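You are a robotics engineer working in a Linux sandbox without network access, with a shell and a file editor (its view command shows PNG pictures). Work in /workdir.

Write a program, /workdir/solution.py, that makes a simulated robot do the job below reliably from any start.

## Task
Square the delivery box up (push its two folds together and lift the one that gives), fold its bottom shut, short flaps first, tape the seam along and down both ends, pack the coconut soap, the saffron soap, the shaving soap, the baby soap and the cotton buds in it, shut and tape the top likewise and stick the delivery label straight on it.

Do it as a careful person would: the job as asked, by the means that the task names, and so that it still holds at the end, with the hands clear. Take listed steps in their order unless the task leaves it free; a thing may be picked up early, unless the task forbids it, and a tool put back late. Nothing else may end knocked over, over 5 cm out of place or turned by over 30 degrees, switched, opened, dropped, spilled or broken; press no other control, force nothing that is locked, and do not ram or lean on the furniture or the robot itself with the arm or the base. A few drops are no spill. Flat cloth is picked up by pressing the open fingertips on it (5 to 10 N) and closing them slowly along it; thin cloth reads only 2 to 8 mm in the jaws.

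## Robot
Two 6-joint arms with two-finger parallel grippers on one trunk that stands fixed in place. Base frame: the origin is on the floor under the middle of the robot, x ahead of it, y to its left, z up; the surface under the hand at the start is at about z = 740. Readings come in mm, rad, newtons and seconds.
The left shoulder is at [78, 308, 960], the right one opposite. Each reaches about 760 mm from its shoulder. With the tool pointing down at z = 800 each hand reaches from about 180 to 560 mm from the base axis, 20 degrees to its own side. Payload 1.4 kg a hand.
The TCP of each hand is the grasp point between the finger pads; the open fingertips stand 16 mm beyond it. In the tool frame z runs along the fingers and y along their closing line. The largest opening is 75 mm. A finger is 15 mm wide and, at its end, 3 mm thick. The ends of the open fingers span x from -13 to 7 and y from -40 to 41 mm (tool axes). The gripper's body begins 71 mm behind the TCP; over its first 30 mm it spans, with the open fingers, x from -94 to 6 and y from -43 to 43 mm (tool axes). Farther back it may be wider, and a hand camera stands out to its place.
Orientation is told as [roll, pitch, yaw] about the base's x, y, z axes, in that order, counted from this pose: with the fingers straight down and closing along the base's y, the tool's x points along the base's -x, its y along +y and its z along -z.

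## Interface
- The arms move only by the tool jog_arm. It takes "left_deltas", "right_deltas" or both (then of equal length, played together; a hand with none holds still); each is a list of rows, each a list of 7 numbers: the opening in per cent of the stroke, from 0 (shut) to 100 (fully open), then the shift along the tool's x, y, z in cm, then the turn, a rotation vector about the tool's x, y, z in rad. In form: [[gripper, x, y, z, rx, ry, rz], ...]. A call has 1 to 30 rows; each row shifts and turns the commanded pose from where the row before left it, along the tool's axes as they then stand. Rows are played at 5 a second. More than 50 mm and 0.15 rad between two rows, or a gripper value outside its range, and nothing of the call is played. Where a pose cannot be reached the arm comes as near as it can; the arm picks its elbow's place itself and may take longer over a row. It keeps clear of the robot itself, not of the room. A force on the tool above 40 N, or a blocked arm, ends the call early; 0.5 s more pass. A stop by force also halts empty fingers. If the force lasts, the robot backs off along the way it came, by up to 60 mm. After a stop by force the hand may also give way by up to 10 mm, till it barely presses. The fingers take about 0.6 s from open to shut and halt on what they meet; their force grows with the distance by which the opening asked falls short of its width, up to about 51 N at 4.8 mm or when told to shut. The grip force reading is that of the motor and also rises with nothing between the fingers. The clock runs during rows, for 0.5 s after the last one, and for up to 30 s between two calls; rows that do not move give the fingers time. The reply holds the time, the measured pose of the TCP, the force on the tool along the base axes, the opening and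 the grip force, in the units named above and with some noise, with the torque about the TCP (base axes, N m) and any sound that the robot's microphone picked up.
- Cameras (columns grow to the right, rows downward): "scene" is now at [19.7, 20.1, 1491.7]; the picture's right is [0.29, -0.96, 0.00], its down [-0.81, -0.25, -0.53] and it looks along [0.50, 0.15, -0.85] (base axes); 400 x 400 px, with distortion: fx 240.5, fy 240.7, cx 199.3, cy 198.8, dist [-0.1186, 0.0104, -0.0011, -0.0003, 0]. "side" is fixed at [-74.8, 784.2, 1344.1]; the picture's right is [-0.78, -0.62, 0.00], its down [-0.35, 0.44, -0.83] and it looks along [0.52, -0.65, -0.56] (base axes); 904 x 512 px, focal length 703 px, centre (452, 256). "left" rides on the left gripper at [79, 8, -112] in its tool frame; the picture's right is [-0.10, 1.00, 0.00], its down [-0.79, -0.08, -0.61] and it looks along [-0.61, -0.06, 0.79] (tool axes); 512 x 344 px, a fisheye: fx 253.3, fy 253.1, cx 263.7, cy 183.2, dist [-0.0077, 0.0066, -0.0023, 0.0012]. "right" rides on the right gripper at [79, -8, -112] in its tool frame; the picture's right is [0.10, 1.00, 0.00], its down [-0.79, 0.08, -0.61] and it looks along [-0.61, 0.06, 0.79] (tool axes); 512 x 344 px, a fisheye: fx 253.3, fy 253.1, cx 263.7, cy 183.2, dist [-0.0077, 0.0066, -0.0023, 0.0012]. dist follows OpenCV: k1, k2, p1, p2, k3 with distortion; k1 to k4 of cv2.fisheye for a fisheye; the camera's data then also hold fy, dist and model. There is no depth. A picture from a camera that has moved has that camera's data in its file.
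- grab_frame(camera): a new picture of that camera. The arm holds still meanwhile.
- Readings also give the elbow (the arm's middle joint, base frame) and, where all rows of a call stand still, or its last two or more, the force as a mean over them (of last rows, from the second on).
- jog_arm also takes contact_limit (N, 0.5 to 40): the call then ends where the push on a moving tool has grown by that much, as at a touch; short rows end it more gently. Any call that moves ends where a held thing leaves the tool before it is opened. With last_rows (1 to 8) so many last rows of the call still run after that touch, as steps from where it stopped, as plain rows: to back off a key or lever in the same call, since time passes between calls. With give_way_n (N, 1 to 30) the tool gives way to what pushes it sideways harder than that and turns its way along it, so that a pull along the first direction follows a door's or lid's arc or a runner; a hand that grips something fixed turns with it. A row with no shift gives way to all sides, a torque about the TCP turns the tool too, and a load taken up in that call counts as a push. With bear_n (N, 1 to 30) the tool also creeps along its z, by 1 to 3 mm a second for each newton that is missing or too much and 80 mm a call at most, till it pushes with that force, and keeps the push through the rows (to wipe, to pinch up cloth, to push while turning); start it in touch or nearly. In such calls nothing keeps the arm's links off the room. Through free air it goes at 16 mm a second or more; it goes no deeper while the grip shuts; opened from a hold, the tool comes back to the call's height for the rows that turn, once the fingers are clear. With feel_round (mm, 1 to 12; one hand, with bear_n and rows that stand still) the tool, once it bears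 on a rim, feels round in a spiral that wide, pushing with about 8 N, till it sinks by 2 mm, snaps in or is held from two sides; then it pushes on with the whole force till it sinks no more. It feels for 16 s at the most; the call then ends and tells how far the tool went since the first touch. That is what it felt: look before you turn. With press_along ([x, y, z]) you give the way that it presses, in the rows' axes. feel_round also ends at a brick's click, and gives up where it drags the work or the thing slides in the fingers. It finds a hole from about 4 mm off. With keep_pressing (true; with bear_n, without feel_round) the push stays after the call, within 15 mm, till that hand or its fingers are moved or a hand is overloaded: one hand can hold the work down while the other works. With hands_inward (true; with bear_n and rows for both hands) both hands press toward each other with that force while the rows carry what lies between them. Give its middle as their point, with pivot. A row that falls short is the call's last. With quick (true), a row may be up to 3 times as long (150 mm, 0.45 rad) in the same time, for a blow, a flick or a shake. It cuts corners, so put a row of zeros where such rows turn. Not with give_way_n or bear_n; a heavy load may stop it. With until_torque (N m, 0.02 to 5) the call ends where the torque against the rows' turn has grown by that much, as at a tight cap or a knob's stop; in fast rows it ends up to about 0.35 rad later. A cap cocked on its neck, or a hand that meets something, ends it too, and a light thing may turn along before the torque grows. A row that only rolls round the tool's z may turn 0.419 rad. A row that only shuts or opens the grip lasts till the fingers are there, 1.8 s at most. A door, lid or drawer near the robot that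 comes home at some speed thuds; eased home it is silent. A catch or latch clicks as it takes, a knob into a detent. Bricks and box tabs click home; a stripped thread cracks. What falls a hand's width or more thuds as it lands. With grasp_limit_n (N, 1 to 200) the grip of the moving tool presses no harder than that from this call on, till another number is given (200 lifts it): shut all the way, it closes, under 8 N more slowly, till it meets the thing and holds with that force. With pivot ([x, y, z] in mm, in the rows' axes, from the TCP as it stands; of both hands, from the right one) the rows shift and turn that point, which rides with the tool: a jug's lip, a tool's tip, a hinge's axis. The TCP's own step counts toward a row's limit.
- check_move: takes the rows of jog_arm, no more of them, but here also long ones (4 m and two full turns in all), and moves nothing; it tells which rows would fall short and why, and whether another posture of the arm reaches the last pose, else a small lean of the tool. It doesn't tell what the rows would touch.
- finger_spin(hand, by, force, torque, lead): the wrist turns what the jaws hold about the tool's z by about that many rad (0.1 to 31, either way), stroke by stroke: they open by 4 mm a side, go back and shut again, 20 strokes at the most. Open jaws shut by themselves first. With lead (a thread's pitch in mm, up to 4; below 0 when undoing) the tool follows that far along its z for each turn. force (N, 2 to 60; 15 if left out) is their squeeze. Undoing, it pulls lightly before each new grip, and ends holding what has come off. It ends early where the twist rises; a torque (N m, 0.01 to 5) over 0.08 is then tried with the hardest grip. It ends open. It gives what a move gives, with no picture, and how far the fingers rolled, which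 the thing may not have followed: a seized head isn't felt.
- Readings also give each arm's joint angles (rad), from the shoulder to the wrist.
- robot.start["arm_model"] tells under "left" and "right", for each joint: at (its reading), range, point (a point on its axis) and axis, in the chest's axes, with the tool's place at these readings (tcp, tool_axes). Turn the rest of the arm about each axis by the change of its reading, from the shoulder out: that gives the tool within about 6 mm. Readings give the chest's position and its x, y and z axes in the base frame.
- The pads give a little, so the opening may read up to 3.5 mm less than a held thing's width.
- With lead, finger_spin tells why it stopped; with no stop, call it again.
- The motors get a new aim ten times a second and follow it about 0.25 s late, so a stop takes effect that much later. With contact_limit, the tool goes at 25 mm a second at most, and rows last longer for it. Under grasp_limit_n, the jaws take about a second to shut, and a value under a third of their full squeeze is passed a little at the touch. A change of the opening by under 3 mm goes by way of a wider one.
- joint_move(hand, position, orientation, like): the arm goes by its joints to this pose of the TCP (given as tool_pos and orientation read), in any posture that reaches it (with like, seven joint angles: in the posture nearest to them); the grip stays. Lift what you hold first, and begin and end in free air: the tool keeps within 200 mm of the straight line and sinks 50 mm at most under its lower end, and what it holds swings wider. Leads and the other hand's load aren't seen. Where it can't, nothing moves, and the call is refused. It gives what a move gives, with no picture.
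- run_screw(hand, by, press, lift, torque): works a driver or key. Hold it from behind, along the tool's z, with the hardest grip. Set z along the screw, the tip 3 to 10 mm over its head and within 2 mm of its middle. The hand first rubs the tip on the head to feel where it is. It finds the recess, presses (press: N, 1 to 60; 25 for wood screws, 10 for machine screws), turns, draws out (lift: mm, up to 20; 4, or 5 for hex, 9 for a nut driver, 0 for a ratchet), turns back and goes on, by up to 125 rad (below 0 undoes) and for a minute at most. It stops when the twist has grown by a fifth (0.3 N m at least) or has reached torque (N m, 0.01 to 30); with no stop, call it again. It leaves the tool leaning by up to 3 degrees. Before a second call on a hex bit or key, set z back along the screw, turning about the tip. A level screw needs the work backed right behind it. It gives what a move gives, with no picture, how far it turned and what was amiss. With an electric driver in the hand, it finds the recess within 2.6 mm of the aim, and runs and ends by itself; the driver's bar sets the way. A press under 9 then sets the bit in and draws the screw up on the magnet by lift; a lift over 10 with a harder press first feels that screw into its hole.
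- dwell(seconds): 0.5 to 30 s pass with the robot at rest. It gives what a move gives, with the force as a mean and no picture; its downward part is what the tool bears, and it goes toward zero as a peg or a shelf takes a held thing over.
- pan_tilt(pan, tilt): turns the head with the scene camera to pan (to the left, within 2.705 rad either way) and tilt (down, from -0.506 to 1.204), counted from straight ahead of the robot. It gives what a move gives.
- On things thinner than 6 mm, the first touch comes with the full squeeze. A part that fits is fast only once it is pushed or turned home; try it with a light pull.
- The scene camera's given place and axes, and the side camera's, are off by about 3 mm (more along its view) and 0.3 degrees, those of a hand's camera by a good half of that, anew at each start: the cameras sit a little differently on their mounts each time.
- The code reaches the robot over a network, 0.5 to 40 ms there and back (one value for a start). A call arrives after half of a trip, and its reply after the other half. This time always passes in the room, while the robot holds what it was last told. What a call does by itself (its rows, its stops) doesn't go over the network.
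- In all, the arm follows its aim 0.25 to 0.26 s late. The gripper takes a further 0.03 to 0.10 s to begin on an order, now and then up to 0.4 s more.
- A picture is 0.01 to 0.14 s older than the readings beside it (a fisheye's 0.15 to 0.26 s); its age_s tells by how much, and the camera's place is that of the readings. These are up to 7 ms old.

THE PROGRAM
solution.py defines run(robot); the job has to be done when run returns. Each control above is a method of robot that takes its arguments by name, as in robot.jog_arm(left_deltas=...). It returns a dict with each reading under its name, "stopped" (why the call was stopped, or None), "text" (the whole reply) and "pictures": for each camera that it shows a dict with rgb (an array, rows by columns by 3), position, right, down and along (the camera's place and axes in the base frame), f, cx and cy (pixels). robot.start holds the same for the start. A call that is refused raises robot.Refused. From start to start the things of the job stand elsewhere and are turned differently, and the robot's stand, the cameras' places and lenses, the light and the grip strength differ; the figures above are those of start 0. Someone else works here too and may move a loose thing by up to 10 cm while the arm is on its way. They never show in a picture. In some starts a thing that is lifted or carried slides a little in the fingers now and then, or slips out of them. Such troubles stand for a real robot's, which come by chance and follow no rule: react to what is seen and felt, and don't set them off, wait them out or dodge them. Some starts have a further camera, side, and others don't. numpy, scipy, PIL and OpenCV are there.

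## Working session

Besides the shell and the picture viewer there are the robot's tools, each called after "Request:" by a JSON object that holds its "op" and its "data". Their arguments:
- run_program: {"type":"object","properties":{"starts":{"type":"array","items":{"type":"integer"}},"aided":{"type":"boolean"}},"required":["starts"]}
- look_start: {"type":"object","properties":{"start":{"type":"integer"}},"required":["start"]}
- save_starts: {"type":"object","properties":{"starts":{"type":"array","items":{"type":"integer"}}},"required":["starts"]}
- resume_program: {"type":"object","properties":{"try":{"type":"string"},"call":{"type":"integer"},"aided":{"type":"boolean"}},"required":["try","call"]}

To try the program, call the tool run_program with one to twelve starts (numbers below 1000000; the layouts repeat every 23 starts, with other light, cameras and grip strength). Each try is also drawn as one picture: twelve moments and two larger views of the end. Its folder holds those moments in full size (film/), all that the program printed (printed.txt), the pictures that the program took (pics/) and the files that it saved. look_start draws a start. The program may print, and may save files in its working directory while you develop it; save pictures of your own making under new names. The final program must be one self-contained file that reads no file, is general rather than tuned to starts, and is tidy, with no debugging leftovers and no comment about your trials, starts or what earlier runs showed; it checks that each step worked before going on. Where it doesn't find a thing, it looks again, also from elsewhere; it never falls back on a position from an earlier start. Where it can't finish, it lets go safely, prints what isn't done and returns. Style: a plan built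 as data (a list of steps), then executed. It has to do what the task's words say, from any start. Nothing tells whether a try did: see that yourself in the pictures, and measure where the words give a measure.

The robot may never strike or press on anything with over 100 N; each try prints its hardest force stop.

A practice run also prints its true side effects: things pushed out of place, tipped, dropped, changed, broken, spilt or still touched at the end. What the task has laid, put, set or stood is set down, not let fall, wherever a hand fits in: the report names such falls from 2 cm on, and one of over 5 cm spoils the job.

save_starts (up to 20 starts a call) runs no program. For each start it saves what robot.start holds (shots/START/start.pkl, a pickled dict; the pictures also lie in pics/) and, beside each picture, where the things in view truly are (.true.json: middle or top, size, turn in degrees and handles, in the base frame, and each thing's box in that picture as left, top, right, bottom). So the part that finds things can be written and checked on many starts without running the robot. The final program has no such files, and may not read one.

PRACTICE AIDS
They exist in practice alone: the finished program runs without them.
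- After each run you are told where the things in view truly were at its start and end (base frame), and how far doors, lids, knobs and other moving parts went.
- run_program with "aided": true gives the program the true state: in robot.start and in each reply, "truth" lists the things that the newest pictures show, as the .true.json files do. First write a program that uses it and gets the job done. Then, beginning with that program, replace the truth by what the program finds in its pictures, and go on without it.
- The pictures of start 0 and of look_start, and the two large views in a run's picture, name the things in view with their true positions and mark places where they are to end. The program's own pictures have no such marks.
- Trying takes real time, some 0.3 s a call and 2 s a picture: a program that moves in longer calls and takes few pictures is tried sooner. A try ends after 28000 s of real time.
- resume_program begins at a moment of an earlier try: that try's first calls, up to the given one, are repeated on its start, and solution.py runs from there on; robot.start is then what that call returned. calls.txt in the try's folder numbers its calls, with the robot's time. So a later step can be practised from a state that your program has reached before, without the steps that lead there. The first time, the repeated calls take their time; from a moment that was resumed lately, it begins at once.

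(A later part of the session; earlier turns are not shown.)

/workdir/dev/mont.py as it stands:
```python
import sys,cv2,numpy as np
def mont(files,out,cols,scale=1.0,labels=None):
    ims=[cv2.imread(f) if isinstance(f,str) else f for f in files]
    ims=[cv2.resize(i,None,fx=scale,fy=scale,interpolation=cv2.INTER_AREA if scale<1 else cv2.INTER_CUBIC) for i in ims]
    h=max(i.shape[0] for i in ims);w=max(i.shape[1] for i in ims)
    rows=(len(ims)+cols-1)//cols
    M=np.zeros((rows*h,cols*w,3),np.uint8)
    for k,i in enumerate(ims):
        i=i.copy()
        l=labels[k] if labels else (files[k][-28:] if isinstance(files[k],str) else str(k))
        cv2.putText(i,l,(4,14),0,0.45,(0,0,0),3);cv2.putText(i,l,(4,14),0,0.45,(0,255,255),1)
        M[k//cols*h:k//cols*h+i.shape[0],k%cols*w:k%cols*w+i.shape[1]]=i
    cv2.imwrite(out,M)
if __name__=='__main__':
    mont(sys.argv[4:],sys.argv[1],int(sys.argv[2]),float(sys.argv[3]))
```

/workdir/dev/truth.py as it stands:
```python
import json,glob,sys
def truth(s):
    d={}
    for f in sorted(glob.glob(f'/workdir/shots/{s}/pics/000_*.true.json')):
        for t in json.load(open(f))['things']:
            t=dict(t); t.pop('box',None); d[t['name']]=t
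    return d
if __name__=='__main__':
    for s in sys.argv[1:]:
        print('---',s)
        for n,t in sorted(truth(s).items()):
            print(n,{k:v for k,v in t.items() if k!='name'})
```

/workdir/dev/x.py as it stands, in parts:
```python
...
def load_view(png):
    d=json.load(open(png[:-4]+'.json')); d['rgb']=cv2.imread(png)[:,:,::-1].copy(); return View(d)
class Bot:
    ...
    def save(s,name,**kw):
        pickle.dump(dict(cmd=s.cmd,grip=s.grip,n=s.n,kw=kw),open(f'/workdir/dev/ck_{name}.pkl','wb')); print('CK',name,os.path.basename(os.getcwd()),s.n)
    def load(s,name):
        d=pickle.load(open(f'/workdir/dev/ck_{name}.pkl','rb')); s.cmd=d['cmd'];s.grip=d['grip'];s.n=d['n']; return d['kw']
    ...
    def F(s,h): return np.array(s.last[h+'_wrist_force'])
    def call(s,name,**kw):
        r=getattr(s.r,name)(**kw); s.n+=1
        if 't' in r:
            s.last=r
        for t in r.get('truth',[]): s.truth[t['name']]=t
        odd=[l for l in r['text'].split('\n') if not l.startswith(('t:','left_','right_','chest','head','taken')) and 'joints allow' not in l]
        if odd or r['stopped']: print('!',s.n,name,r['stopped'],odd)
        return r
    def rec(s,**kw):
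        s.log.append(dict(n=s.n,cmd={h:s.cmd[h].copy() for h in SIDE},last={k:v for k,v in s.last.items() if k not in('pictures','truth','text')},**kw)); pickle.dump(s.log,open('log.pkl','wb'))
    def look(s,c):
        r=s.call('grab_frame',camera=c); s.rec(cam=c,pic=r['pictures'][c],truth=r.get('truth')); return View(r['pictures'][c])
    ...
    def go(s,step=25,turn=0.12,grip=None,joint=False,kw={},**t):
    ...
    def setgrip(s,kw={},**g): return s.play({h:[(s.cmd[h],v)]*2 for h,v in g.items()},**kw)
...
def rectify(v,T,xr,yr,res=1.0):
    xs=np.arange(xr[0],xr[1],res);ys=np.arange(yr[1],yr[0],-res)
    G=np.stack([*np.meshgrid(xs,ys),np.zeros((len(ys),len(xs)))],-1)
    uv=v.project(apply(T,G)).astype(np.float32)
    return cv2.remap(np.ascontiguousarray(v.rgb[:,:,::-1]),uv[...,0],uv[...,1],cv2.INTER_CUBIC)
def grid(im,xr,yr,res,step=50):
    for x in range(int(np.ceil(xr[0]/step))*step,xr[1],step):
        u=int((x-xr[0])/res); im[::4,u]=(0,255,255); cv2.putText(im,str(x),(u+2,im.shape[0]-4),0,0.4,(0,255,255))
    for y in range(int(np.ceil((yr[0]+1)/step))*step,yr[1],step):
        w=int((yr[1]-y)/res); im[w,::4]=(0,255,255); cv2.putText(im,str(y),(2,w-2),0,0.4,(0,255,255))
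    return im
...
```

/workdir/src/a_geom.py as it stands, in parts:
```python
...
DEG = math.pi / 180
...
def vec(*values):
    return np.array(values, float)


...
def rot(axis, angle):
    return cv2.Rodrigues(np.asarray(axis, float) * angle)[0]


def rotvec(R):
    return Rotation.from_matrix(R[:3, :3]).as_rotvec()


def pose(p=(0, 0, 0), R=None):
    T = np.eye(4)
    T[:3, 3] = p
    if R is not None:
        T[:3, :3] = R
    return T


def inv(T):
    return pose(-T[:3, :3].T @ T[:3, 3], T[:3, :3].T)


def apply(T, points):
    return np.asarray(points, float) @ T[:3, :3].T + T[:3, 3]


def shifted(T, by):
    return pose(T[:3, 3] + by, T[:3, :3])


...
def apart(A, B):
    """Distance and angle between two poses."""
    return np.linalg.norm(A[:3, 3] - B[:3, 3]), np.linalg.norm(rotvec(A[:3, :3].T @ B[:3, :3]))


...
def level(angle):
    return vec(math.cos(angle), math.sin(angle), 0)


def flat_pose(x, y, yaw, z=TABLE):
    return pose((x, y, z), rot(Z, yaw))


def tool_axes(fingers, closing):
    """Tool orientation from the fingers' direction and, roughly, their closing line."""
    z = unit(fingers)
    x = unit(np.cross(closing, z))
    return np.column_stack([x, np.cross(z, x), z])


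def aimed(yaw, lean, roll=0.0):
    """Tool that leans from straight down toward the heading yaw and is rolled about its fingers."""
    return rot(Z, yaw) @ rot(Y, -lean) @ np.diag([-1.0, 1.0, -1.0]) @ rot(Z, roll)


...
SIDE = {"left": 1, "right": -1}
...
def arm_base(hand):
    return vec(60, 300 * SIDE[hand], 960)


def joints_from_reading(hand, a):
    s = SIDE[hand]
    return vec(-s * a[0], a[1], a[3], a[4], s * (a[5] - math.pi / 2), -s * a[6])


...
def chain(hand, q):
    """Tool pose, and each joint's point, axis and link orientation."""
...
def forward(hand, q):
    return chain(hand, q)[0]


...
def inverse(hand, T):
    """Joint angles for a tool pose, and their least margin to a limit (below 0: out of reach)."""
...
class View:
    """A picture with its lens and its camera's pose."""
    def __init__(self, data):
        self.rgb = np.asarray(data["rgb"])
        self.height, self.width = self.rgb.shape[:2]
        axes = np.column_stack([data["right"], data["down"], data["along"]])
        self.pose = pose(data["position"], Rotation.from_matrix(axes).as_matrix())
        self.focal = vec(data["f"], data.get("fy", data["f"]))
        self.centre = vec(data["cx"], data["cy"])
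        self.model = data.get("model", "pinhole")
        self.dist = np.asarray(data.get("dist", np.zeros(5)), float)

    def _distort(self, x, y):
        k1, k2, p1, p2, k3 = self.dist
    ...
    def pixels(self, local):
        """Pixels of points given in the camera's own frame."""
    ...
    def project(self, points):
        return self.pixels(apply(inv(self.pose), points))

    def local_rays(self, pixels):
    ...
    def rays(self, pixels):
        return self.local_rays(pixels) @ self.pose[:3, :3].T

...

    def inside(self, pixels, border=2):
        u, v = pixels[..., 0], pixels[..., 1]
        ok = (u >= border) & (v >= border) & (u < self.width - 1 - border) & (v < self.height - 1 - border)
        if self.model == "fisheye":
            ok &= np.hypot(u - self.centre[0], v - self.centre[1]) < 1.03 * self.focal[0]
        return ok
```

View /workdir/view/a.jpg

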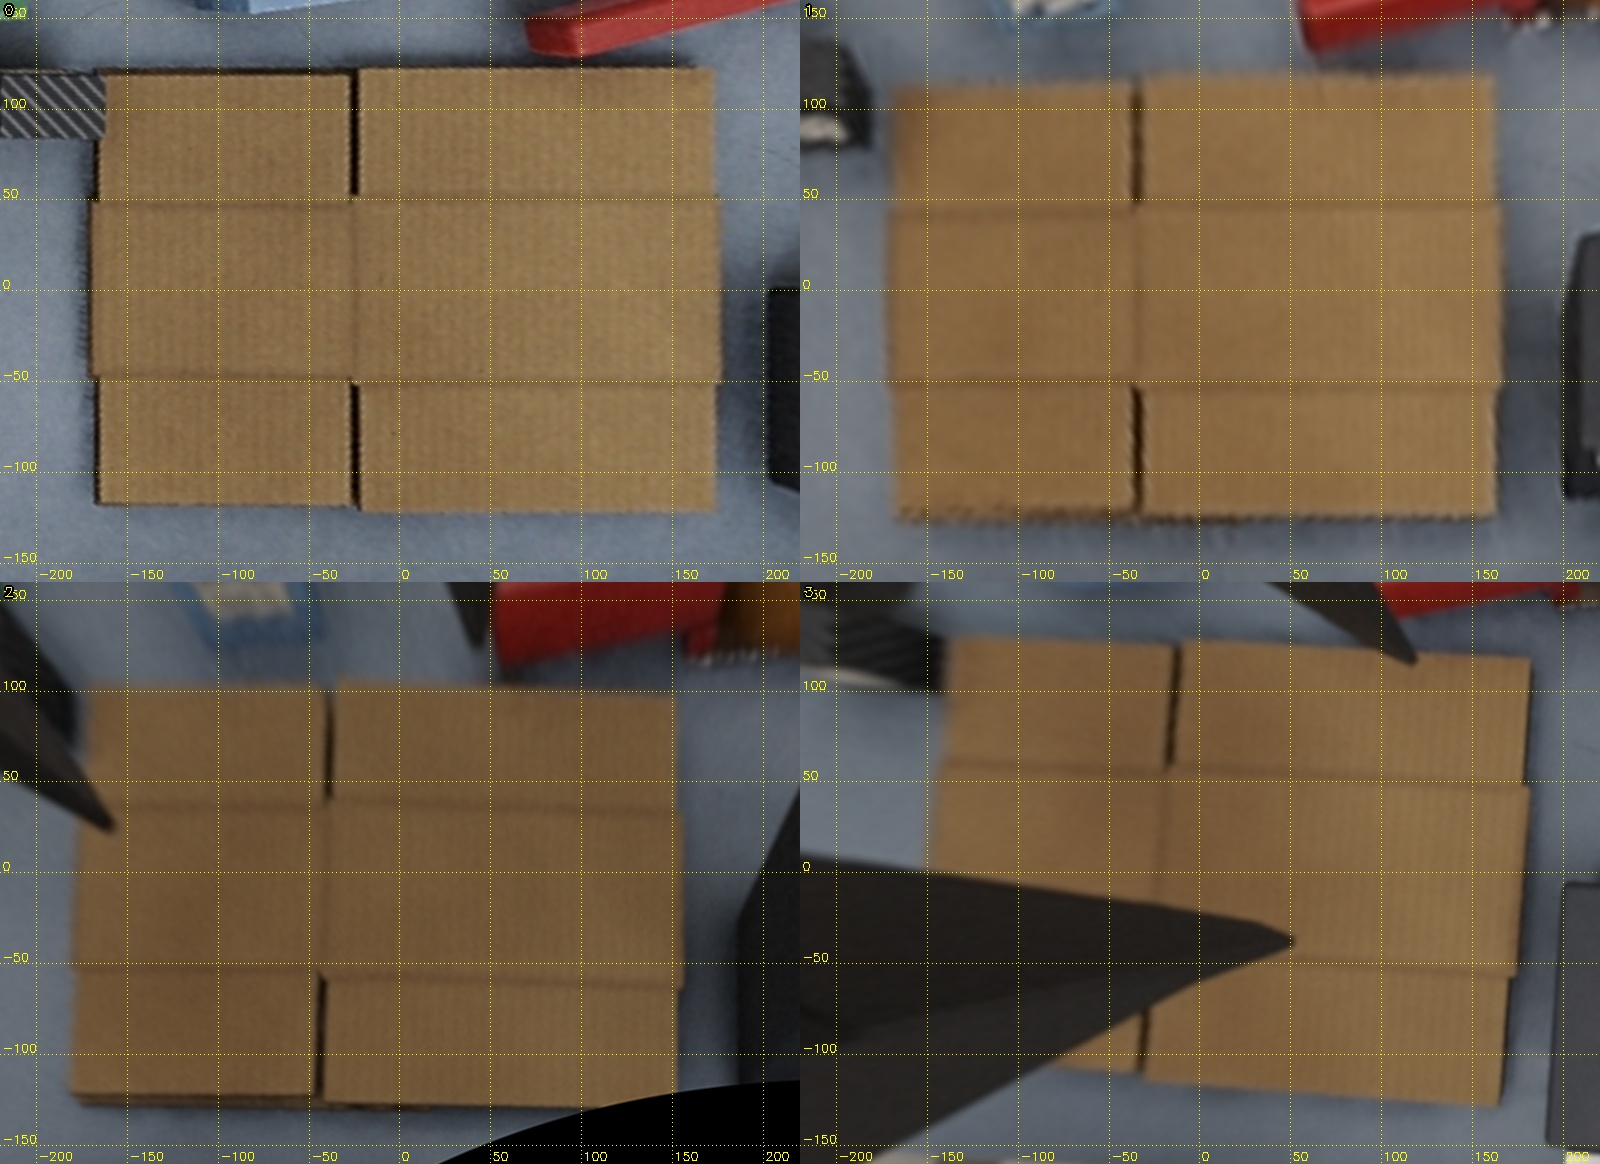

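```bash
cd /workdir; cat > src/b_model.py <<'E'
from a_geom import *

# ----------------------------------------------------------------------------------------------
# Shapes made of blocks: a block is a pair of its middle's pose and its half sizes
# ----------------------------------------------------------------------------------------------

CARD = 3.6
LENGTH, WIDTH = 200.0, 140.0
HALF_HEIGHT = {"front": 50.6, "right": 47.0, "back": 50.6, "left": 47.0}
FLAP = 71.3
WALLS = ("front", "right", "back", "left")
FLAT = 2.2 * DEG


def block(T, low, high):
    low, high = vec(*low), vec(*high)
    return T @ pose((low + high) / 2), np.abs(high - low) / 2


def wall_frames(corner):
    """Each wall's inner face (x along it, y inward, z toward the top) about the box's middle."""
    along, across = X * LENGTH / 2, level(corner) * WIDTH / 2
    return {"front": pose(-across), "right": pose(along, rot(Z, corner)),
            "back": pose(across, rot(Z, math.pi)), "left": pose(-along, rot(Z, corner + math.pi))}


def carton(T, corner=90 * DEG, flaps=None):
    """Blocks of the box at pose T; flaps maps (wall, +1 top or -1 bottom) to the inward fold."""
    blocks = {}
    for name, frame in wall_frames(corner).items():
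        half, high = (LENGTH if name in ("front", "back") else WIDTH) / 2, HALF_HEIGHT[name]
        blocks[name] = block(T @ frame, (-half - 1, -CARD, -high), (half + 1, 0, high))
        for end in (1, -1):
            fold = (flaps or {}).get((name, end), 0.0)
            hinge = T @ frame @ pose((0, -CARD / 2, end * high), rot(X, -end * fold))
            blocks[name, end] = block(hinge, (2.3 - half, -CARD / 2, 0), (half - 2.3, CARD / 2, end * FLAP))
    return blocks


def ray_depths(blocks, eye, rays):
    """How far along each ray the nearest block is met (infinite where none is)."""
    nearest = np.full(rays.shape[:-1], np.inf)
    for T, half in blocks:
        origin = (eye - T[:3, 3]) @ T[:3, :3]
        slope = 1 / (rays @ T[:3, :3] + 1e-12)
        a, b = (-half - origin) * slope, (half - origin) * slope
        enter, leave = np.minimum(a, b).max(-1), np.maximum(a, b).min(-1)
        nearest = np.where((enter < leave) & (enter > 0) & (enter < nearest), enter, nearest)
    return nearest


def sample(image, pixels):
    """The image's values at fractional pixels, for an array of any shape."""
    flat = pixels.reshape(-1, 2).astype(np.float32)
    count = len(flat)
    flat = np.resize(flat, (count // 1000 + 1, 1000, 2))
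    values = cv2.remap(image, flat, None, cv2.INTER_LINEAR, borderMode=cv2.BORDER_REPLICATE)
    return values.reshape((-1,) + image.shape[2:])[:count].reshape(pixels.shape[:-1] + image.shape[2:])


class Outline:
    """Points on the visible rims of a shape, each tied to its block, with outward normals in the picture."""

    def __init__(self, view, blocks, screens=(), spacing=7.0):
        eye, owner, local, tangent = view.pose[:3, 3], [], [], []
        for index, (T, half) in enumerate(blocks):
            seen = (eye - T[:3, 3]) @ T[:3, :3]
            for a, b, c in ((0, 1, 2), (1, 2, 0), (2, 0, 1)):
                count = int(2 * half[a] / spacing)
                for sb, sc in ((1, 1), (1, -1), (-1, 1), (-1, -1)):
                    if count and (sb * seen[b] > half[b]) != (sc * seen[c] > half[c]):
                        points = np.zeros((count, 3))
                        points[:, a] = (np.arange(count) + 0.5) * 2 / count - 1
                        points[:, b], points[:, c] = sb, sc
                        owner += [index] * count
                        local += list(points)
                        tangent += [T[:3, a]] * count
        self.owner, self.local = np.array(owner, int), np.reshape(local, (-1, 3))
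        points = self.points(blocks)
        self.pixels = view.project(points)
        along = view.project(points + np.reshape(tangent, (-1, 3))) - self.pixels
        scale = np.linalg.norm(along, axis=1)
        self.normals = np.column_stack([along[:, 1], -along[:, 0]]) / np.maximum(scale, 1e-9)[:, None]
        inward = view.project(self.points(blocks, 0.99)) - self.pixels
        self.normals *= np.where((inward * self.normals).sum(1) > 0, -1, 1)[:, None]
        depth = np.linalg.norm(points - eye, axis=1)
        free = ray_depths(list(blocks) + list(screens), eye, (points - eye) / depth[:, None]) > depth - 0.5
        self.behind = ray_depths(blocks, eye, view.rays(self.pixels + 1.0 * self.normals)) - depth
        self.outer = np.isinf(self.behind)
        for out in (2.5, 4.0, 6.0):
            self.outer &= np.isinf(ray_depths(blocks, eye, view.rays(self.pixels + out * self.normals)))
        self.keep(free & view.usable(self.pixels) & (scale * spacing > 1.0))

    def points(self, blocks, shrink=1.0):
        poses, halves = np.array([b[0] for b in blocks])[self.owner], np.array([b[1] for b in blocks])[self.owner]
        return np.einsum("nij,nj->ni", poses[:, :3, :3], self.local * halves * shrink) + poses[:, :3, 3]

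    def keep(self, chosen):
        for name in ("owner", "local", "pixels", "normals", "behind", "outer"):
            setattr(self, name, getattr(self, name)[chosen])
        return self
E
python3 - <<'E'
import re
s=open('/workdir/src/a_geom.py').read()
s=s.replace("    def inside(self, pixels, border=2):","    def usable(self, pixels, border=3):")
s=s.replace("        return ok\n","        if self.hidden is not None:\n            ok &= ~self.hidden[np.where(ok, v, 0).astype(int), np.where(ok, u, 0).astype(int)]\n        return ok\n")
s=s.replace("""np.zeros(5)), float)
""","""np.zeros(5)), float)
        self.hidden = None
""")
open('/workdir/src/a_geom.py','w').write(s)
E
cat > dev/cal1.py <<'E'
import sys; sys.path.insert(0,'/workdir/dev')
from x import *
from b_model import *
def cardness(v):
    f=cv2.GaussianBlur(v.rgb.astype(np.float32),(0,0),0.7)+12
    a=np.log(f[...,0]/f[...,2]); r=np.log(f[...,0]/f[...,1])
    return (np.clip((a-0.15)/0.3,0,1)*np.clip((0.6-r)/0.15,0,1)).astype(np.float32)
def D(p): return pose(p[:3],rot(p[3:]/300,1))
def locate(v,blocks):
    P=cardness(v); img=v.rgb.astype(np.float32)
    o=Outline(v,blocks); o.keep(o.outer)
    ri=v.local_rays(o.pixels-4*o.normals); ro=v.local_rays(o.pixels+4*o.normals)
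    g=np.arange(-7,7.1,0.8)*DEG; W=np.array([(a,b,c) for a in g for b in g for c in np.arange(-6,6.1,2)*DEG])
    Rs=Rotation.from_rotvec(W).as_matrix(); Pb=cv2.GaussianBlur(P,(0,0),2)
    sc=(sample(Pb,v.pixels(ri@Rs))-sample(Pb,v.pixels(ro@Rs))).mean(1)
    v.pose=v.pose@pose(R=Rs[sc.argmax()])
    for R in (10,6,3,2.5):
        o=Outline(v,blocks); o.keep(o.outer); s=np.arange(-R-3,R+3.01,0.25)
        px=o.pixels[:,None]+s[:,None]*o.normals[:,None]
        I=sample(img,px); c=I[...,0]-I[...,2]*1.0
        gr=-ndimage.gaussian_filter1d(c,3,axis=1,order=1)[:,12:-12]*sample(P,px)[:,:-24]*v.usable(px)[:,24:]
        k=gr.argmax(1); ok=gr.max(1)>1.5; tgt=o.pixels+s[12:-12][k][:,None]*o.normals
        pts=apply(inv(v.pose),o.points(blocks))
        f=lambda p:((v.pixels(apply(inv(D(p)),pts))-tgt)*o.normals).sum(1)[ok]
        r=least_squares(f,np.zeros(6),loss='cauchy',f_scale=R/5); v.pose=v.pose@D(r.x)
    H=r.jac.T@r.jac
    return o,tgt[ok],np.median(abs(r.fun)),H
if __name__=='__main__':
  out={};ims=[]
  for run,c in (('004_start4',(410,130)),('004_start8',(460,-70))):
    L=[e for e in pickle.load(open(f'runs/{run}/log.pkl','rb')) if 'cam' in e]
    T=flat_pose(*c,-90*DEG,746.3)@pose(R=rot(X,-90*DEG))@pose(R=rot(Z,np.pi))@pose(R=rot(Y,np.pi))
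    T=pose(T[:3,3],np.column_stack([-Y,Z,-X]))
    blocks=list(carton(T,FLAT).values())
    for h in SIDE:
        E=[e for e in L if e['cam']==h]
        m=np.percentile([e['pic']['rgb'].mean(2) for e in E],85,axis=0)<75
        m=cv2.dilate(m.astype(np.uint8),np.ones((9,9)))>0
        for e in E:
            v=View(e['pic']); v.hidden=m; P0=v.pose.copy()
            o,tgt,res,H=locate(v,blocks)
            l=e['last']; M=pose(l[h+'_tool_pos'],Rotation.from_euler('xyz',l[h+'_orientation']).as_matrix()@np.diag([-1.,1,-1]))
            Tt=v.pose@inv(P0)@M; q=joints_from_reading(h,l[h+'_joint angles']); sd=np.sqrt(np.diag(np.linalg.pinv(H)))[3:].max()*0.4/300/DEG
            if run[-1]=='4' and sd<0.2: print(h,len(tgt),round(res,2),round(sd,2),Tt[:3,3]-M[:3,3],(inverse(h,Tt)[0]-inverse(h,M)[0])/DEG,q)
            out.setdefault((run,h),[]).append(dict(q=inverse(h,M)[0],M=M,P0=P0,P=v.pose,H=H,res=res,sd=sd,last=l))
            im=v.rgb[:,:,::-1].copy()
            for p in o.pixels: cv2.circle(im,(int(p[0]+.5),int(p[1]+.5)),1,(0,255,0),-1)
            ims.append(im)
  pickle.dump(out,open('dev/cal1.pkl','wb')); mont(ims[20:26],'view/a.jpg',3)
E
python3 dev/cal1.py
```

```text
left 148 0.02 0.09 [ 0.86 -0.23  3.82] [ 0.02 -3.26  2.15 -2.37  0.01 -0.44] [-0.02  0.    2.02  1.01  0.03 -0.24]
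left 147 0.04 0.09 [-3.9  -8.92  2.03] [-2.11 -1.42  1.33 -1.67  1.05 -2.77] [-0.84  0.13  1.87  1.07  0.42 -1.32]
left 112 0.2 0.2 [-0.76  7.6   3.51] [ 1.83 -2.34  2.05 -2.43 -1.05  1.66] [ 0.39  0.22  1.66  1.28 -0.22  1.59]
left 154 0.02 0.12 [-0.49 -2.14  3.29] [-0.59 -3.33  1.87 -2.    0.31 -1.19] [-0.17 -0.14  1.96  1.23  0.06 -0.45]
left 149 0.03 0.1 [ 2.47 -2.21 -0.35] [-0.34 -2.61  2.85 -3.67  0.35 -1.01] [-0.25  0.4   1.57  1.29 -0.03 -0.47]
left 122 0.19 0.12 [-2.    9.28  4.26] [ 1.61 -4.08  6.19 -5.25 -1.23  0.9 ] [ 0.24  0.8   1.04  1.24 -0.32  1.15]
left 160 0.03 0.09 [-1.25 -3.24  6.52] [-1.07 -3.96  1.65 -1.28  0.58 -1.2 ] [-0.2  -0.39  2.33  0.79  0.05 -0.06]
left 103 0.06 0.18 [-0.8   2.35  6.97] [ 0.37 -3.55  2.72 -2.59  0.21 -0.3 ] [ 0.07  0.09  2.16  0.53 -0.29 -0.21]
left 145 0.01 0.11 [ 0.08 -3.77  2.25] [-0.79 -3.06  2.39 -2.71  0.33 -1.29] [-0.34  0.03  1.99  1.02  0.12 -0.31]
left 121 0.22 0.12 [ 1.95 -4.83 -3.51] [-0.41 -2.7   4.24 -5.13 -0.1  -1.14] [-0.39  0.79  1.2   1.39  0.06  0.46]
left 142 0.23 0.2 [-0.64  3.5   5.52] [ 1.07 -2.93  2.55 -2.64 -0.98  0.58] [ 0.15  0.15  1.79  1.04 -0.22  1.49]
right 160 0.13 0.2 [-3.33  4.29 -2.55] [ 1.03 -2.07  3.78 -4.04  0.11 -3.17] [ 0.74  0.63  1.23  1.18 -0.03  0.4 ]
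right 150 0.24 0.11 [-0.78  0.28  1.04] [ 0.37 -1.98  2.6  -2.62  0.34 -3.84] [ 0.55  0.33  1.69  0.81  0.27 -0.15]
right 150 0.24 0.16 [0.8  3.97 0.35] [ 0.21 -2.14  3.49 -3.09  0.47 -3.34] [ 0.55  0.64  1.04  1.4   0.11 -1.52]
right 112 0.2 0.18 [ 1.01 -2.03  1.18] [-0.6  -2.11  2.68 -2.22  0.79 -4.38] [ 0.31  0.26  1.78  0.95  0.33 -1.26]
right 173 0.23 0.12 [ 0.64  3.21 -1.25] [ 0.48 -1.94  3.76 -3.48  0.25 -3.35] [ 0.64  0.91  0.82  1.26  0.12 -0.17]
right 131 0.21 0.14 [-4.6   5.45 -0.2 ] [ 1.3  -1.11  1.95 -2.41 -0.44 -2.66] [ 0.85  0.58  1.25  1.06 -0.15  0.58]
right 182 0.23 0.09 [-5.11  3.22  2.13] [ 1.51 -1.71  1.92 -2.3  -0.74 -3.02] [0.76 0.2  1.98 0.48 0.18 0.44]
right 129 0.23 0.12 [-5.65  4.84  1.6 ] [ 1.6  -1.4   1.88 -2.3  -1.09 -2.49] [ 0.81  0.42  1.56  0.77 -0.01  0.66]
right 146 0.21 0.16 [-1.48  6.67 -1.49] [ 0.81 -2.5   4.9  -4.13  0.11 -3.12] [ 0.75  0.99  0.78  1.35  0.02 -1.01]
right 163 0.22 0.14 [-2.18  2.33  0.33] [ 0.98 -1.82  2.48 -2.75 -0.18 -3.26] [ 0.78  0.25  1.76  0.82  0.06 -0.03]
right 155 0.02 0.12 [-7.81  5.89 -1.89] [ 1.76 -0.53  1.43 -2.02 -0.43 -2.32] [ 1.12  0.43  1.5   1.01 -0.42  0.66]
right 143 0.23 0.14 [-2.04  5.84  1.52] [ 0.99 -1.45  2.28 -2.51 -0.15 -3.3 ] [ 0.78  0.45  1.48  0.88  0.06 -0.86]
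right 151 0.21 0.14 [0.65 4.73 0.31] [ 0.48 -1.16  2.2  -2.48  0.27 -3.45] [ 0.79  0.69  1.12  1.03 -0.   -0.72]
right 130 0.03 0.1 [-1.49  4.66 -0.86] [ 0.7  -2.27  4.73 -3.9   0.17 -3.41] [ 0.75  1.03  0.69  1.12 -0.07 -0.23]
right 165 0.23 0.12 [-0.21 -0.99 -0.87] [ 0.1  -2.85  4.99 -4.2   0.36 -3.92] [ 0.47  0.78  1.12  1.1   0.32 -0.41]
right 158 0.21 0.15 [-1.14  5.65 -0.51] [ 0.79 -1.59  2.92 -2.89  0.25 -3.13] [ 0.84  0.75  0.81  1.4  -0.05 -0.25]
right 170 0.01 0.11 [ 0.56  4.   -0.28] [ 0.56 -1.47  2.69 -2.74  0.24 -3.36] [ 0.69  0.76  0.9   1.27 -0.   -0.23]
right 154 0.13 0.17 [-0.05  4.97 -0.38] [ 0.65 -1.58  2.62 -2.7   0.25 -3.21] [ 0.76  0.57  1.11  1.32  0.01 -0.71]
```

```bash
cd /workdir; cat > dev/cal2.py <<'E'
import sys; sys.path.insert(0,'/workdir/dev')
from x import *
out=pickle.load(open('dev/cal1.pkl','rb'))
def grav(h,q):
    T,P,A,Fr=chain(h,q)
    ms=[(1,1.47,(P[1]+P[2])/2),(2,0.98,(P[2]+P[3])/2),(3,0.47,P[4]),(4,0.4,P[4]+Fr[4]@X*30),(5,0.7,P[4]+Fr[5]@vec(80,0,-12))]
    return np.array([sum(np.cross((c-P[j])/1000,-Z*9.81*m)@A[j] for k,m,c in ms if k>=j) for j in range(6)])
def D(p): return pose(p[:3],rot(p[3:]*DEG,1))
for (run,h),E in out.items():
    E=[e for e in E if e['sd']<0.5 and e['res']<0.3]
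    for e in E: e['g']=grav(h,e['q'])
    def model(p,e):
        return forward(h,e['q']+(p[6:12]+p[12:18]*e['g']+p[18:24]*np.tanh(e['g']/0.03))*DEG)@D(p[:6])@inv(e['M'])@e['P0']
    def res(p):
        o=[]
        for e in E:
            d=inv(e['P'])@model(p,e); x=np.r_[d[:3,3],rotvec(d)*300]
            C=np.linalg.inv(e['H'])*0.6**2+np.diag([0.5]*6)**2
            o.append(np.linalg.solve(np.linalg.cholesky(C),x))
        return np.concatenate(o)
    print(run,h,len(E))
    for name,idx in dict(toolrot=[3,4,5],tool=range(6),joints=range(6,12),tj=range(11),tjg=[*range(11),13,14,15,16],tjgb=[*range(11),13,14,15,16,21,22,23]).items():
        idx=list(idx)
        def full(x): p=np.zeros(24);p[idx]=x;return p
        r=least_squares(lambda x:res(full(x)),np.zeros(len(idx)),loss='soft_l1')
        d=np.array([apart(model(full(r.x),e)@inv(e['P0'])@e['M'],e['P']@inv(e['P0'])@e['M']) for e in E if e['sd']<0.15])
        print('  ',name,round(np.sqrt((r.fun**2).mean()),2),d.mean(0)*[1,1/DEG],r.x)
E
python3 dev/cal2.py
```

```text
004_start4 left 20
   toolrot 7.43 [6.2  1.97] [ 0.28 -1.96 -0.52]
   tool 7.48 [5.12 1.63] [-0.71 -2.21 -5.02  0.06 -2.79 -0.5 ]
   joints 3.52 [6.62 0.8 ] [ 0.17 -2.18  2.1  -2.89 -0.26 -0.25]
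   tj 2.38 [3.63 0.36] [  2.39  -1.14 -12.11  -0.05  -0.76  -0.47   0.03  -0.9    3.04  -4.71  -0.04]
   tjg 1.75 [2.78 0.43] [ 1.76 -1.3  -7.93 -0.27 -0.64 -0.3   0.18 -2.61  6.48 -4.06 -0.25  0.15 -0.73  1.1   0.9 ]
   tjgb 1.73 [2.72 0.42] [ 1.89 -1.2  -7.38 -0.29 -0.65 -0.31  0.16 -2.63  6.8  -3.93 -0.27  0.16 -0.82  1.28 -0.26 -0.02  0.15  0.22]
004_start4 right 22
   toolrot 4.59 [5.11 0.65] [-0.05 -1.64 -4.  ]
   tool 4.42 [4.3  0.66] [-1.41  1.75  0.26 -0.02 -1.54 -4.05]
   joints 2.79 [3.41 0.43] [ 0.7  -1.35  2.28 -2.61  0.18 -3.32]
   tj 2.03 [1.55 0.36] [ 3.11 -0.32 -7.74 -0.01 -0.52 -3.47  0.53  0.42  0.94 -2.56  0.15]
   tjg 1.88 [1.58 0.33] [ 2.29 -0.18 -7.77  0.09 -0.42 -3.56  0.44 -0.49  2.46 -2.82  0.27  0.06 -0.18 -0.19  0.26]
   tjgb 1.85 [1.56 0.32] [ 2.37 -0.23 -7.72  0.1  -0.44 -3.57  0.45 -0.45  2.67 -2.79  0.27  0.06 -0.23 -0.18  0.33 -0.   -0.    0.26]
004_start8 left 23
   toolrot 8.72 [10.34  2.17] [-0.51  1.12 -2.48]
   tool 7.68 [7.46 2.07] [ 3.38  8.75  0.65 -0.81  1.28 -2.93]
   joints 2.13 [3.16 0.58] [ 1.21  0.55 -0.76  2.34 -0.04 -1.77]
   tj 1.68 [2.39 0.3 ] [-1.02  0.67 -3.74  0.06 -0.48 -1.9   1.09  1.24 -0.89  2.22 -0.11]
   tjg 1.54 [2.21 0.25] [-0.7   1.08 -4.03  0.17 -0.49 -1.97  1.03  2.04 -0.35  2.25 -0.04 -0.06 -0.15  0.37 -0.81]
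   tjgb 1.52 [2.19 0.25] [-0.46  1.15 -3.46  0.17 -0.48 -1.98  1.02  2.06 -0.46  2.26 -0.03 -0.06 -0.17  0.38 -0.51  0.17 -0.04 -0.1 ]
004_start8 right 24
   toolrot 5.6 [5.7  1.35] [ 0.73 -2.06 -2.57]
   tool 4.92 [3.99 1.33] [ 2.06  1.03 -3.25  0.92 -2.21 -2.52]
   joints 3.39 [5.6 0.5] [ 0.65 -2.57  3.29 -3.01 -0.56 -2.  ]
   tj 2.22 [2.55 0.42] [ 5.57 -1.13 -8.77  0.26 -0.72 -1.86  0.73 -0.38  1.61 -2.91 -0.56]
   tjg 1.65 [2.15 0.39] [ 3.74 -1.61 -6.29  0.17 -0.58 -1.94  0.72 -2.33  2.85 -3.05 -0.56  0.12 -0.07 -0.19  0.98]
   tjgb 1.64 [2.15 0.38] [ 3.76 -1.65 -6.37  0.16 -0.59 -1.93  0.72 -2.28  2.82 -3.03 -0.57  0.12 -0.07 -0.18  0.96 -0.02 -0.01  0.13]
```

```bash
cd /workdir; cat > /tmp/t.py <<'E'
import sys; sys.path.insert(0,'/workdir/dev')
from x import *
out=pickle.load(open('dev/cal1.pkl','rb'))
ims=[]
for run in ('004_start4','004_start8'):
    L=[e for e in pickle.load(open(f'runs/{run}/log.pkl','rb')) if 'cam' in e]
    g=[t for e in L for t in e['truth'] if 'gun' in t['name']]
    print(len(g),g[:1]); g=g[0]
    for z in (795,781,743):
        T=flat_pose(*g['centre'][:2],g['yaw']*DEG,z); a=((-170,170),(-90,90),0.4)
        ims.append(grid(rectify(View(L[1]['pic']),T,*a),*a,20))
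    print(apply(inv(T),g['handles'][0]))
mont([ims[i] for i in (0,3,1,4,2,5)],'view/a.jpg',2)
E
python3 /tmp/t.py
```

```text
12 [{'name': 'red tape gun', 'centre': [606.0, -75.0, 769.0], 'size': [307.0, 125.0, 58.0], 'yaw': -75.0, 'tilt': 0, 'foot_top_z': [740.0, 798.0], 'handles': [[565.0, 11.0, 769.0]]}]
[-93.68 -17.34  26.  ]
7 [{'name': 'red tape gun', 'centre': [656.0, -274.0, 769.0], 'size': [307.0, 125.0, 58.0], 'yaw': -75.0, 'tilt': 0, 'foot_top_z': [740.0, 798.0], 'handles': [[615.0, -189.0, 769.0]]}]
[-92.72 -17.6   26.  ]
```

View /workdir/view/a.jpg

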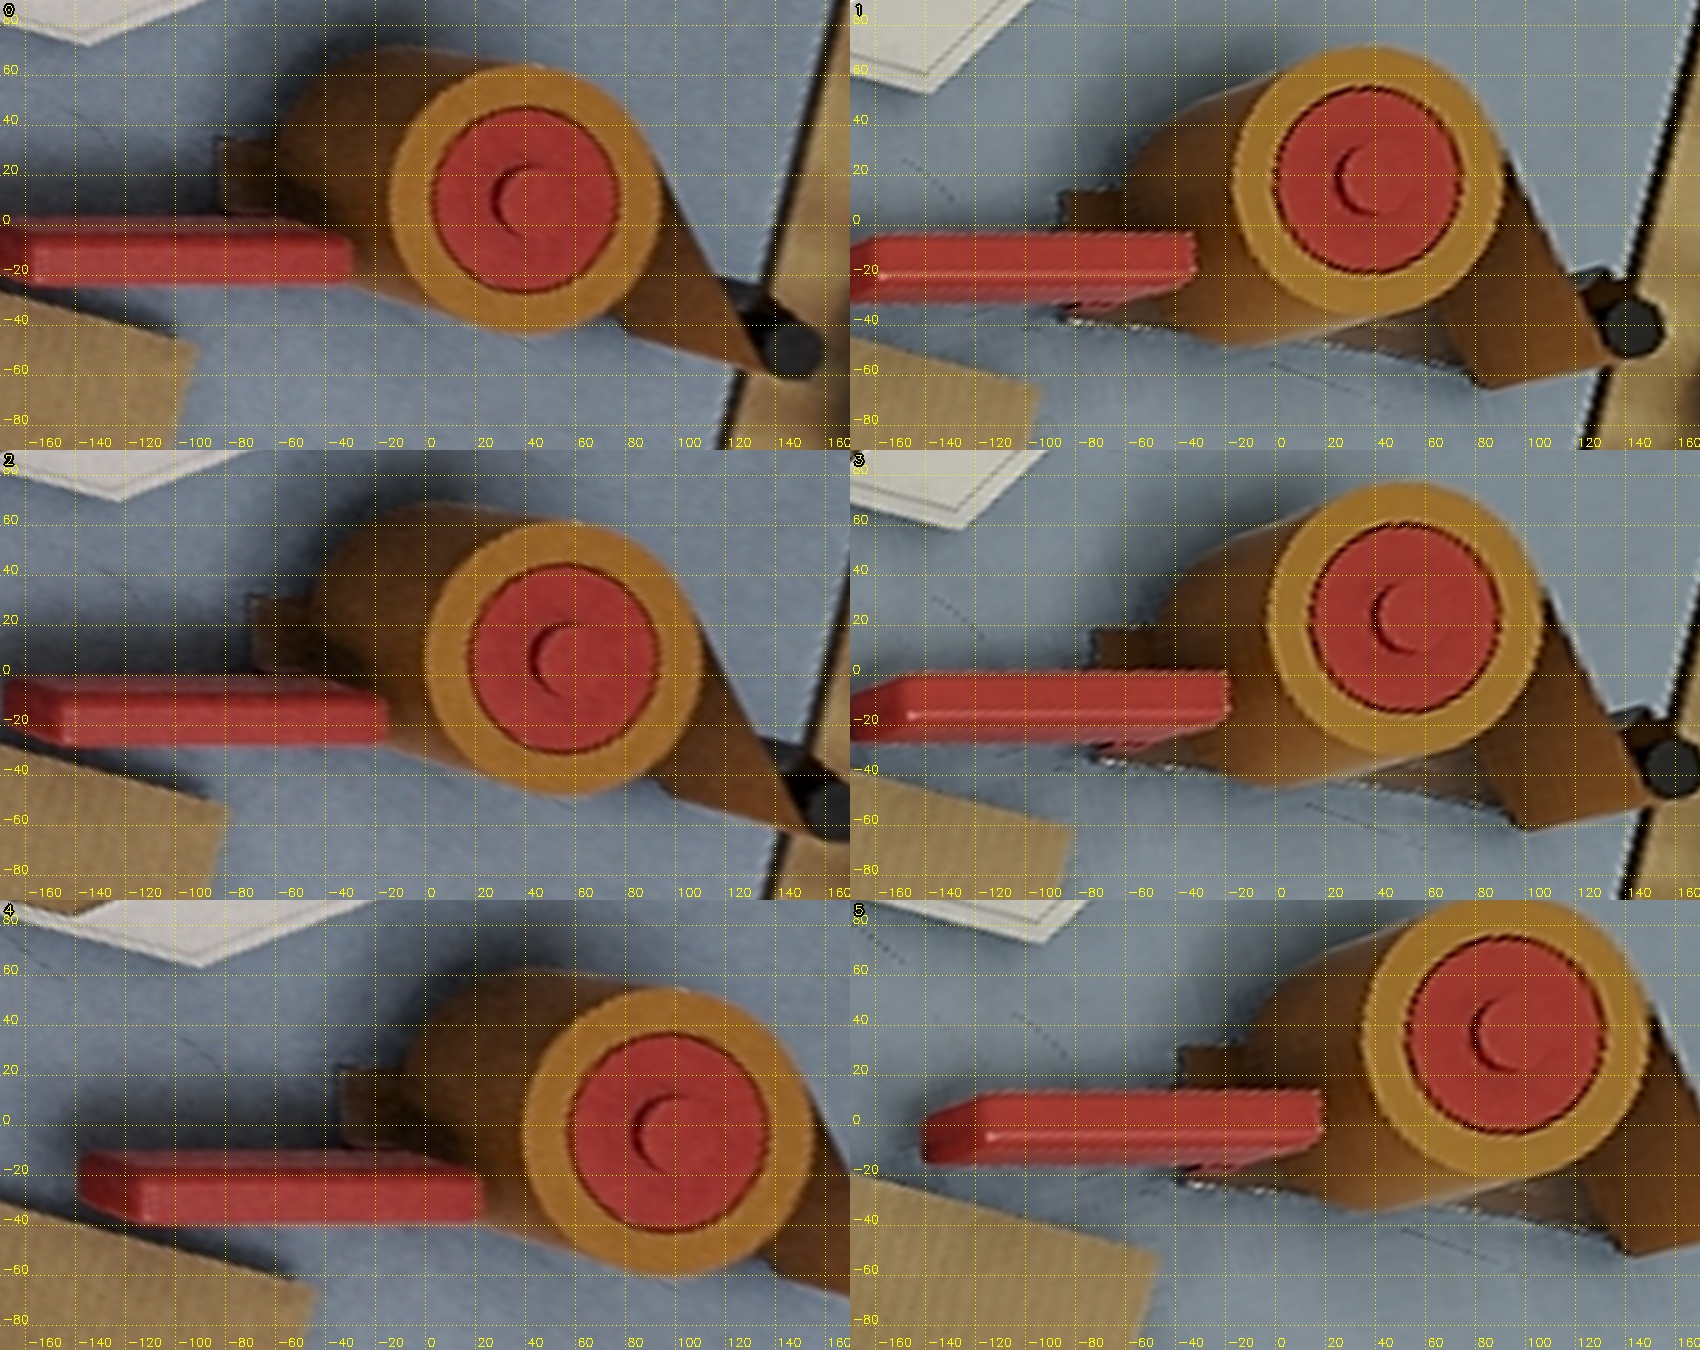

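```bash
cd /workdir; cat >> dev/x.py <<'E'
CAL={}
def to_read(h,T):
    dq,D=CAL[h]; return forward(h,inverse(h,T@inv(D))[0]-dq)
def to_true(h,T):
    dq,D=CAL[h]; return forward(h,inverse(h,T)[0]+dq)@D
def tgo(b,**k):
    for h in SIDE:
        if h in k:
            L=[k[h]] if isinstance(k[h],np.ndarray) else k[h]
            for T in L:
                q,m=inverse(h,T)
                if m<0: print('UNREACH true',h,q,m)
            k[h]=[to_read(h,T) for T in L]
    return b.go(**k)
PARK={h:pose((230,SIDE[h]*520,1030),aimed(SIDE[h]*0.9,0.5)) for h in SIDE}
E
cat > solution.py <<'E'
import sys; sys.path.insert(0,'/workdir/dev')
from x import *
def run(robot):
    b=Bot(robot); rng=np.random.default_rng(1)
    CAL['left']=(vec(0.03,-1.3,2.6,-3.9,-0.04,-0.4)*DEG,pose((1,0,-4)))
    CAL['right']=(vec(0.6,-0.5,1.6,-2.56,0.15,-3.4)*DEG,pose((1,0,-3)))
    b.go(joint=True,step=40,**PARK)
    b.call('pan_tilt',pan=0.1,tilt=0.9)
    G=pose((316,441,768),aimed(0,0,0)); G[:3,:3]=aimed(-35*DEG,0)
    tgo(b,joint=True,left=shifted(G,Z*100)); tgo(b,left=G,step=12); b.setgrip(left=0); b.look('scene')
    print(b.last['left_finger_gap'],b.truth['coconut soap'])
    tgo(b,left=shifted(G,Z*180))
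    def tour(h,n,name,ok):
        k=0
        while k<n:
            q0=inverse(h,b.cmd[h])[0]
            q=rng.uniform([-1,-0.6,0.6,-1.2,-1.3,-1.8],[1,1.1,2.4,1.4,1.3,1.8])
            if not all(ok(forward(h,q0+u*(q-q0))) for u in np.linspace(0.1,1,10)): continue
            k+=1
            b.go(joint=True,step=30,turn=0.1,**{h:forward(h,q)}); r=b.call('dwell',seconds=0.5)
            t=[t for t in r['truth'] if t['name']==name]
            if not t or k%6==0: b.look(h); t=[t for t in b.log[-1]['truth'] if t['name']==name]
            if t: b.rec(held=t[0],hand=h)
    tour('left',50,'coconut soap',lambda T:900<T[2,3]<1250 and 250<T[0,3]<560 and -100<T[1,3]<600 and apply(T,[79,0,-112])[2]>900 and apply(T,[79,0,-112])[0]>200)
    tgo(b,joint=True,left=shifted(G,Z*180)); tgo(b,left=G,step=12); b.setgrip(left=100); tgo(b,left=shifted(G,Z*150))
    b.go(joint=True,step=40,**PARK)
    gun=flat_pose(606,-75,-75*DEG,769)
    G=gun@pose((-62,-17.5,-7),tool_axes((0,0,-1),(0,-1,0)))
    print(inverse('right',G),inverse('right',G@pose(R=rot(Z,np.pi))))
    b.setgrip(right=70)
    tgo(b,joint=True,right=pose((480,-60,900),G[:3,:3]));tgo(b,right=shifted(G,Z*70)); b.look('right'); tgo(b,right=G,step=8); b.look('right'); b.setgrip(right=0); b.look('right'); b.look('side')
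    print(b.last['right_finger_gap'],b.last['right_finger_force'],b.truth.get('red tape gun'))
    tgo(b,right=[shifted(G,Z*60),pose((460,-100,920),G[:3,:3])],step=10); b.look('right'); b.look('side')
    print(b.last['right_finger_gap'],b.truth.get('red tape gun'),b.F('right'),b.last['right_wrist_torque'])
    b.save('gun',G=G)
    H=inv(G)@gun
    def ok(T):
        P=np.vstack([apply(T@H,[[150,-50,0],[38,60,0],[-150,-17,0]]),apply(T,[[0,0,0],[79,0,-112]])])
        return P[:,2].min()>860 and P[:,2].max()<1300 and P[:,0].min()>230 and P[:,0].max()<600 and abs(P[:,1]).max()<400
    tour('right',40,'red tape gun',ok)
E
python3 - <<'E'
import sys; sys.path.insert(0,'/workdir/dev')
from x import *
gun=flat_pose(606,-75,-75*DEG,769)
G=gun@pose((-62,-17.5,-7),tool_axes((0,0,-1),(0,-1,0)))
for T in (G,shifted(G,Z*70),pose((480,-60,900),G[:3,:3]),pose((460,-100,920),G[:3,:3])): print(T[:3,0],inverse('right',T),inverse('right',T@pose(R=rot(Z,np.pi))))
E
```

```text
[ 0.26 -0.97  0.  ] (array([ 0.57,  1.5 ,  0.24,  1.4 ,  0.  , -1.26]), np.float64(-0.6488487146580485)) (array([0.43, 1.49, 0.24, 1.41, 0.  , 1.73]), np.float64(-0.4422383127236367))
[ 0.26 -0.97  0.  ] (array([ 0.57,  1.38,  0.24,  1.52,  0.  , -1.26]), np.float64(-0.7416988045419635)) (array([0.43, 1.37, 0.24, 1.53, 0.  , 1.73]), np.float64(-0.5384722772456542))
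[ 0.26 -0.97  0.  ] (array([ 0.6 ,  1.05,  0.56,  1.53,  0.  , -1.23]), np.float64(0.005697023094672238)) (array([0.43, 0.87, 0.89, 1.37, 0.  , 1.74]), np.float64(0.16134485648031194))
[ 0.26 -0.97  0.  ] (array([ 0.56,  0.78,  0.98,  1.38,  0.  , -1.27]), np.float64(0.15234559492915323)) (array([0.37, 0.69, 1.13, 1.32, 0.  , 1.67]), np.float64(0.21670675610053425))
```

```bash
cd /workdir; cp solution.py dev/exp_held.py; cat > solution.py <<'E'
import sys; sys.path.insert(0,'/workdir/dev')
from x import *
def run(robot):
    b=Bot(robot)
    b.go(joint=True,step=40,**PARK)
    for pan,tilt in ((-0.2,0.95),(0.5,0.95),(0.1,1.1)):
        b.call('pan_tilt',pan=pan,tilt=tilt); b.call('dwell',seconds=0.5); b.look('scene')
    pickle.dump(b.truth,open('truth.pkl','wb'))
E
cat > /tmp/t.py <<'E'
import sys; sys.path.insert(0,'/workdir/dev')
from x import *
from truth import truth
out={}
for s in range(23):
    t=truth(s); i=t['delivery box inside']; c=apply(flat_pose(*i['top'][:2],i['yaw']*DEG),[70,45,0])
    best=None
    for cam in ('side','scene'):
        v=load_view(f'shots/{s}/pics/000_{cam}.png')
        im=rectify(v,pose((0,0,785)),(350,850),(-450,250),2).astype(np.float32)[::-1]+10
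        red=((im[...,2]/im[...,1]>2.0)&(im[...,1]/im[...,0]<1.25)).astype(np.float32)
        for yaw in range(-130,-40,2):
            G=np.stack([*np.meshgrid(np.arange(-170,171,2),np.arange(-170,171,2)),np.zeros((171,171))],-1)@rot(Z,yaw*DEG)
            K=((np.hypot(G[...,0]-42,G[...,1]-8)<38)|((abs(G[...,0]+90)<64)&(abs(G[...,1]+17)<14))).astype(np.float32)
            r=cv2.filter2D(red,-1,K/K.sum()); k=np.unravel_index(r.argmax(),r.shape)
            if best is None or r.max()>best[0]: best=(r.max(),350+2*k[1],-450+2*k[0],yaw)
    hd=apply(flat_pose(best[1],best[2],best[3]*DEG),[-60,-17,0])
    L=t['delivery label']; f=apply(flat_pose(*L['centre'][:2],L['yaw']*DEG),[0,38,0])
    B=flat_pose(*c[:2],i['yaw']*DEG)
    goods={n:(*t[n]['centre'][:2],t[n]['yaw']) for n in ('coconut soap','saffron soap','shaving soap','baby soap','cotton buds')}
    out[s]=dict(box=(*c[:2],i['yaw']),gun=best[1:],feeder=(*f[:2],L['yaw']),goods=goods)
    print(s,'box',c[:2].round(),i['yaw']+90,'gun',round(float(best[0]),2),*best[1:],'reach R,L',*[int(np.linalg.norm((hd-arm_base(h))[:2])) for h in ('right','left')],'feeder',f[:2].round(),L['yaw']+90,'rel',apply(inv(B),f)[:2].round(),'far good',max(int(np.hypot(g[0]-60,g[1]-300)) for g in goods.values()))
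pickle.dump(out,open('dev/layouts.pkl','wb'))
E
python3 /tmp/t.py
```

```text
0 box [359. 105.] 1.0 gun 0.82 616 -100 -70 reach R,L 576 626 feeder [ 398. -125.] 2.0 rel [230.  35.] far good 547
1 box [427.  80.] -13.0 gun 0.85 662 -122 -66 reach R,L 605 675 feeder [ 460. -203.] 6.0 rel [268.  95.] far good 566
2 box [360. -20.] 0.0 gun 0.27 540 -186 -74 reach R,L 477 622 feeder [ 301. -285.] 0.0 rel [265. -59.] far good 519
3 box [478.  87.] 18.0 gun 0.8 644 -130 -72 reach R,L 592 666 feeder [ 427. -172.] 15.0 rel [ 231. -129.] far good 572
4 box [410. 130.] 0.0 gun 0.8 608 -82 -76 reach R,L 584 612 feeder [ 351. -135.] 0.0 rel [265. -59.] far good 530
5 box [303.  94.] -3.0 gun 0.22 498 -22 -90 reach R,L 539 495 feeder [ 257. -144.] 1.0 rel [240. -34.] far good 472
6 box [470.  20.] 4.0 gun 0.77 804 -198 -62 reach R,L 716 834 feeder [ 576. -214.] -6.0 rel [241.  89.] far good 674
7 box [358. -39.] -16.0 gun 0.76 628 -226 -70 reach R,L 545 713 feeder [ 342. -307.] 18.0 rel [263.  59.] far good 542
8 box [460. -70.] 0.0 gun 0.8 666 -276 -72 reach R,L 576 775 feeder [ 401. -335.] 0.0 rel [265. -59.] far good 613
9 box [327.  -5.] 12.0 gun 0.88 574 -278 -60 reach R,L 473 711 feeder [ 347. -322.] -24.0 rel [315. -46.] far good 540
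10 box [401.  17.] -1.0 gun 0.23 624 -144 -68 reach R,L 564 657 feeder [ 346. -264.] -11.0 rel [282. -50.] far good 517
11 box [410. -20.] 0.0 gun 0.33 606 -222 -74 reach R,L 529 695 feeder [ 351. -285.] 0.0 rel [265. -59.] far good 551
12 box [410.  80.] 0.0 gun 0.5 614 -140 -72 reach R,L 560 648 feeder [ 351. -185.] 0.0 rel [265. -59.] far good 486
13 box [476.  59.] 6.0 gun 0.84 750 -170 -66 reach R,L 673 775 feeder [ 537. -254.] -25.0 rel [318.  28.] far good 653
14 box [426.  39.] -2.0 gun 0.81 654 -180 -72 reach R,L 585 704 feeder [ 416. -221.] 18.0 rel [261.  -0.] far good 603
15 box [510. 130.] 0.0 gun 0.79 702 -82 -72 reach R,L 664 691 feeder [ 451. -135.] 0.0 rel [265. -59.] far good 631
16 box [545.  25.] 27.0 gun 0.66 762 -190 -76 reach R,L 690 800 feeder [ 508. -244.] 10.0 rel [ 224. -155.] far good 633
17 box [410.  80.] 0.0 gun 0.84 610 -128 -68 reach R,L 557 636 feeder [ 351. -185.] 0.0 rel [265. -59.] far good 540
18 box [500. 109.] 10.0 gun 0.79 658 -126 -72 reach R,L 606 676 feeder [ 438. -203.] -5.0 rel [ 297. -116.] far good 520
19 box [533. 104.] 17.0 gun 0.86 730 -94 -72 reach R,L 685 721 feeder [ 463. -180.] -12.0 rel [ 251. -150.] far good 628
20 box [438.  -9.] 0.0 gun 0.85 680 -224 -72 reach R,L 599 752 feeder [ 493. -291.] 13.0 rel [282.  55.] far good 639
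21 box [395.  95.] -22.0 gun 0.79 600 -130 -70 reach R,L 549 630 feeder [ 373. -191.] -9.0 rel [274.  87.] far good 564
22 box [505.  27.] 0.0 gun 0.86 716 -174 -72 reach R,L 646 751 feeder [ 421. -208.] 1.0 rel [235. -84.] far good 646
```

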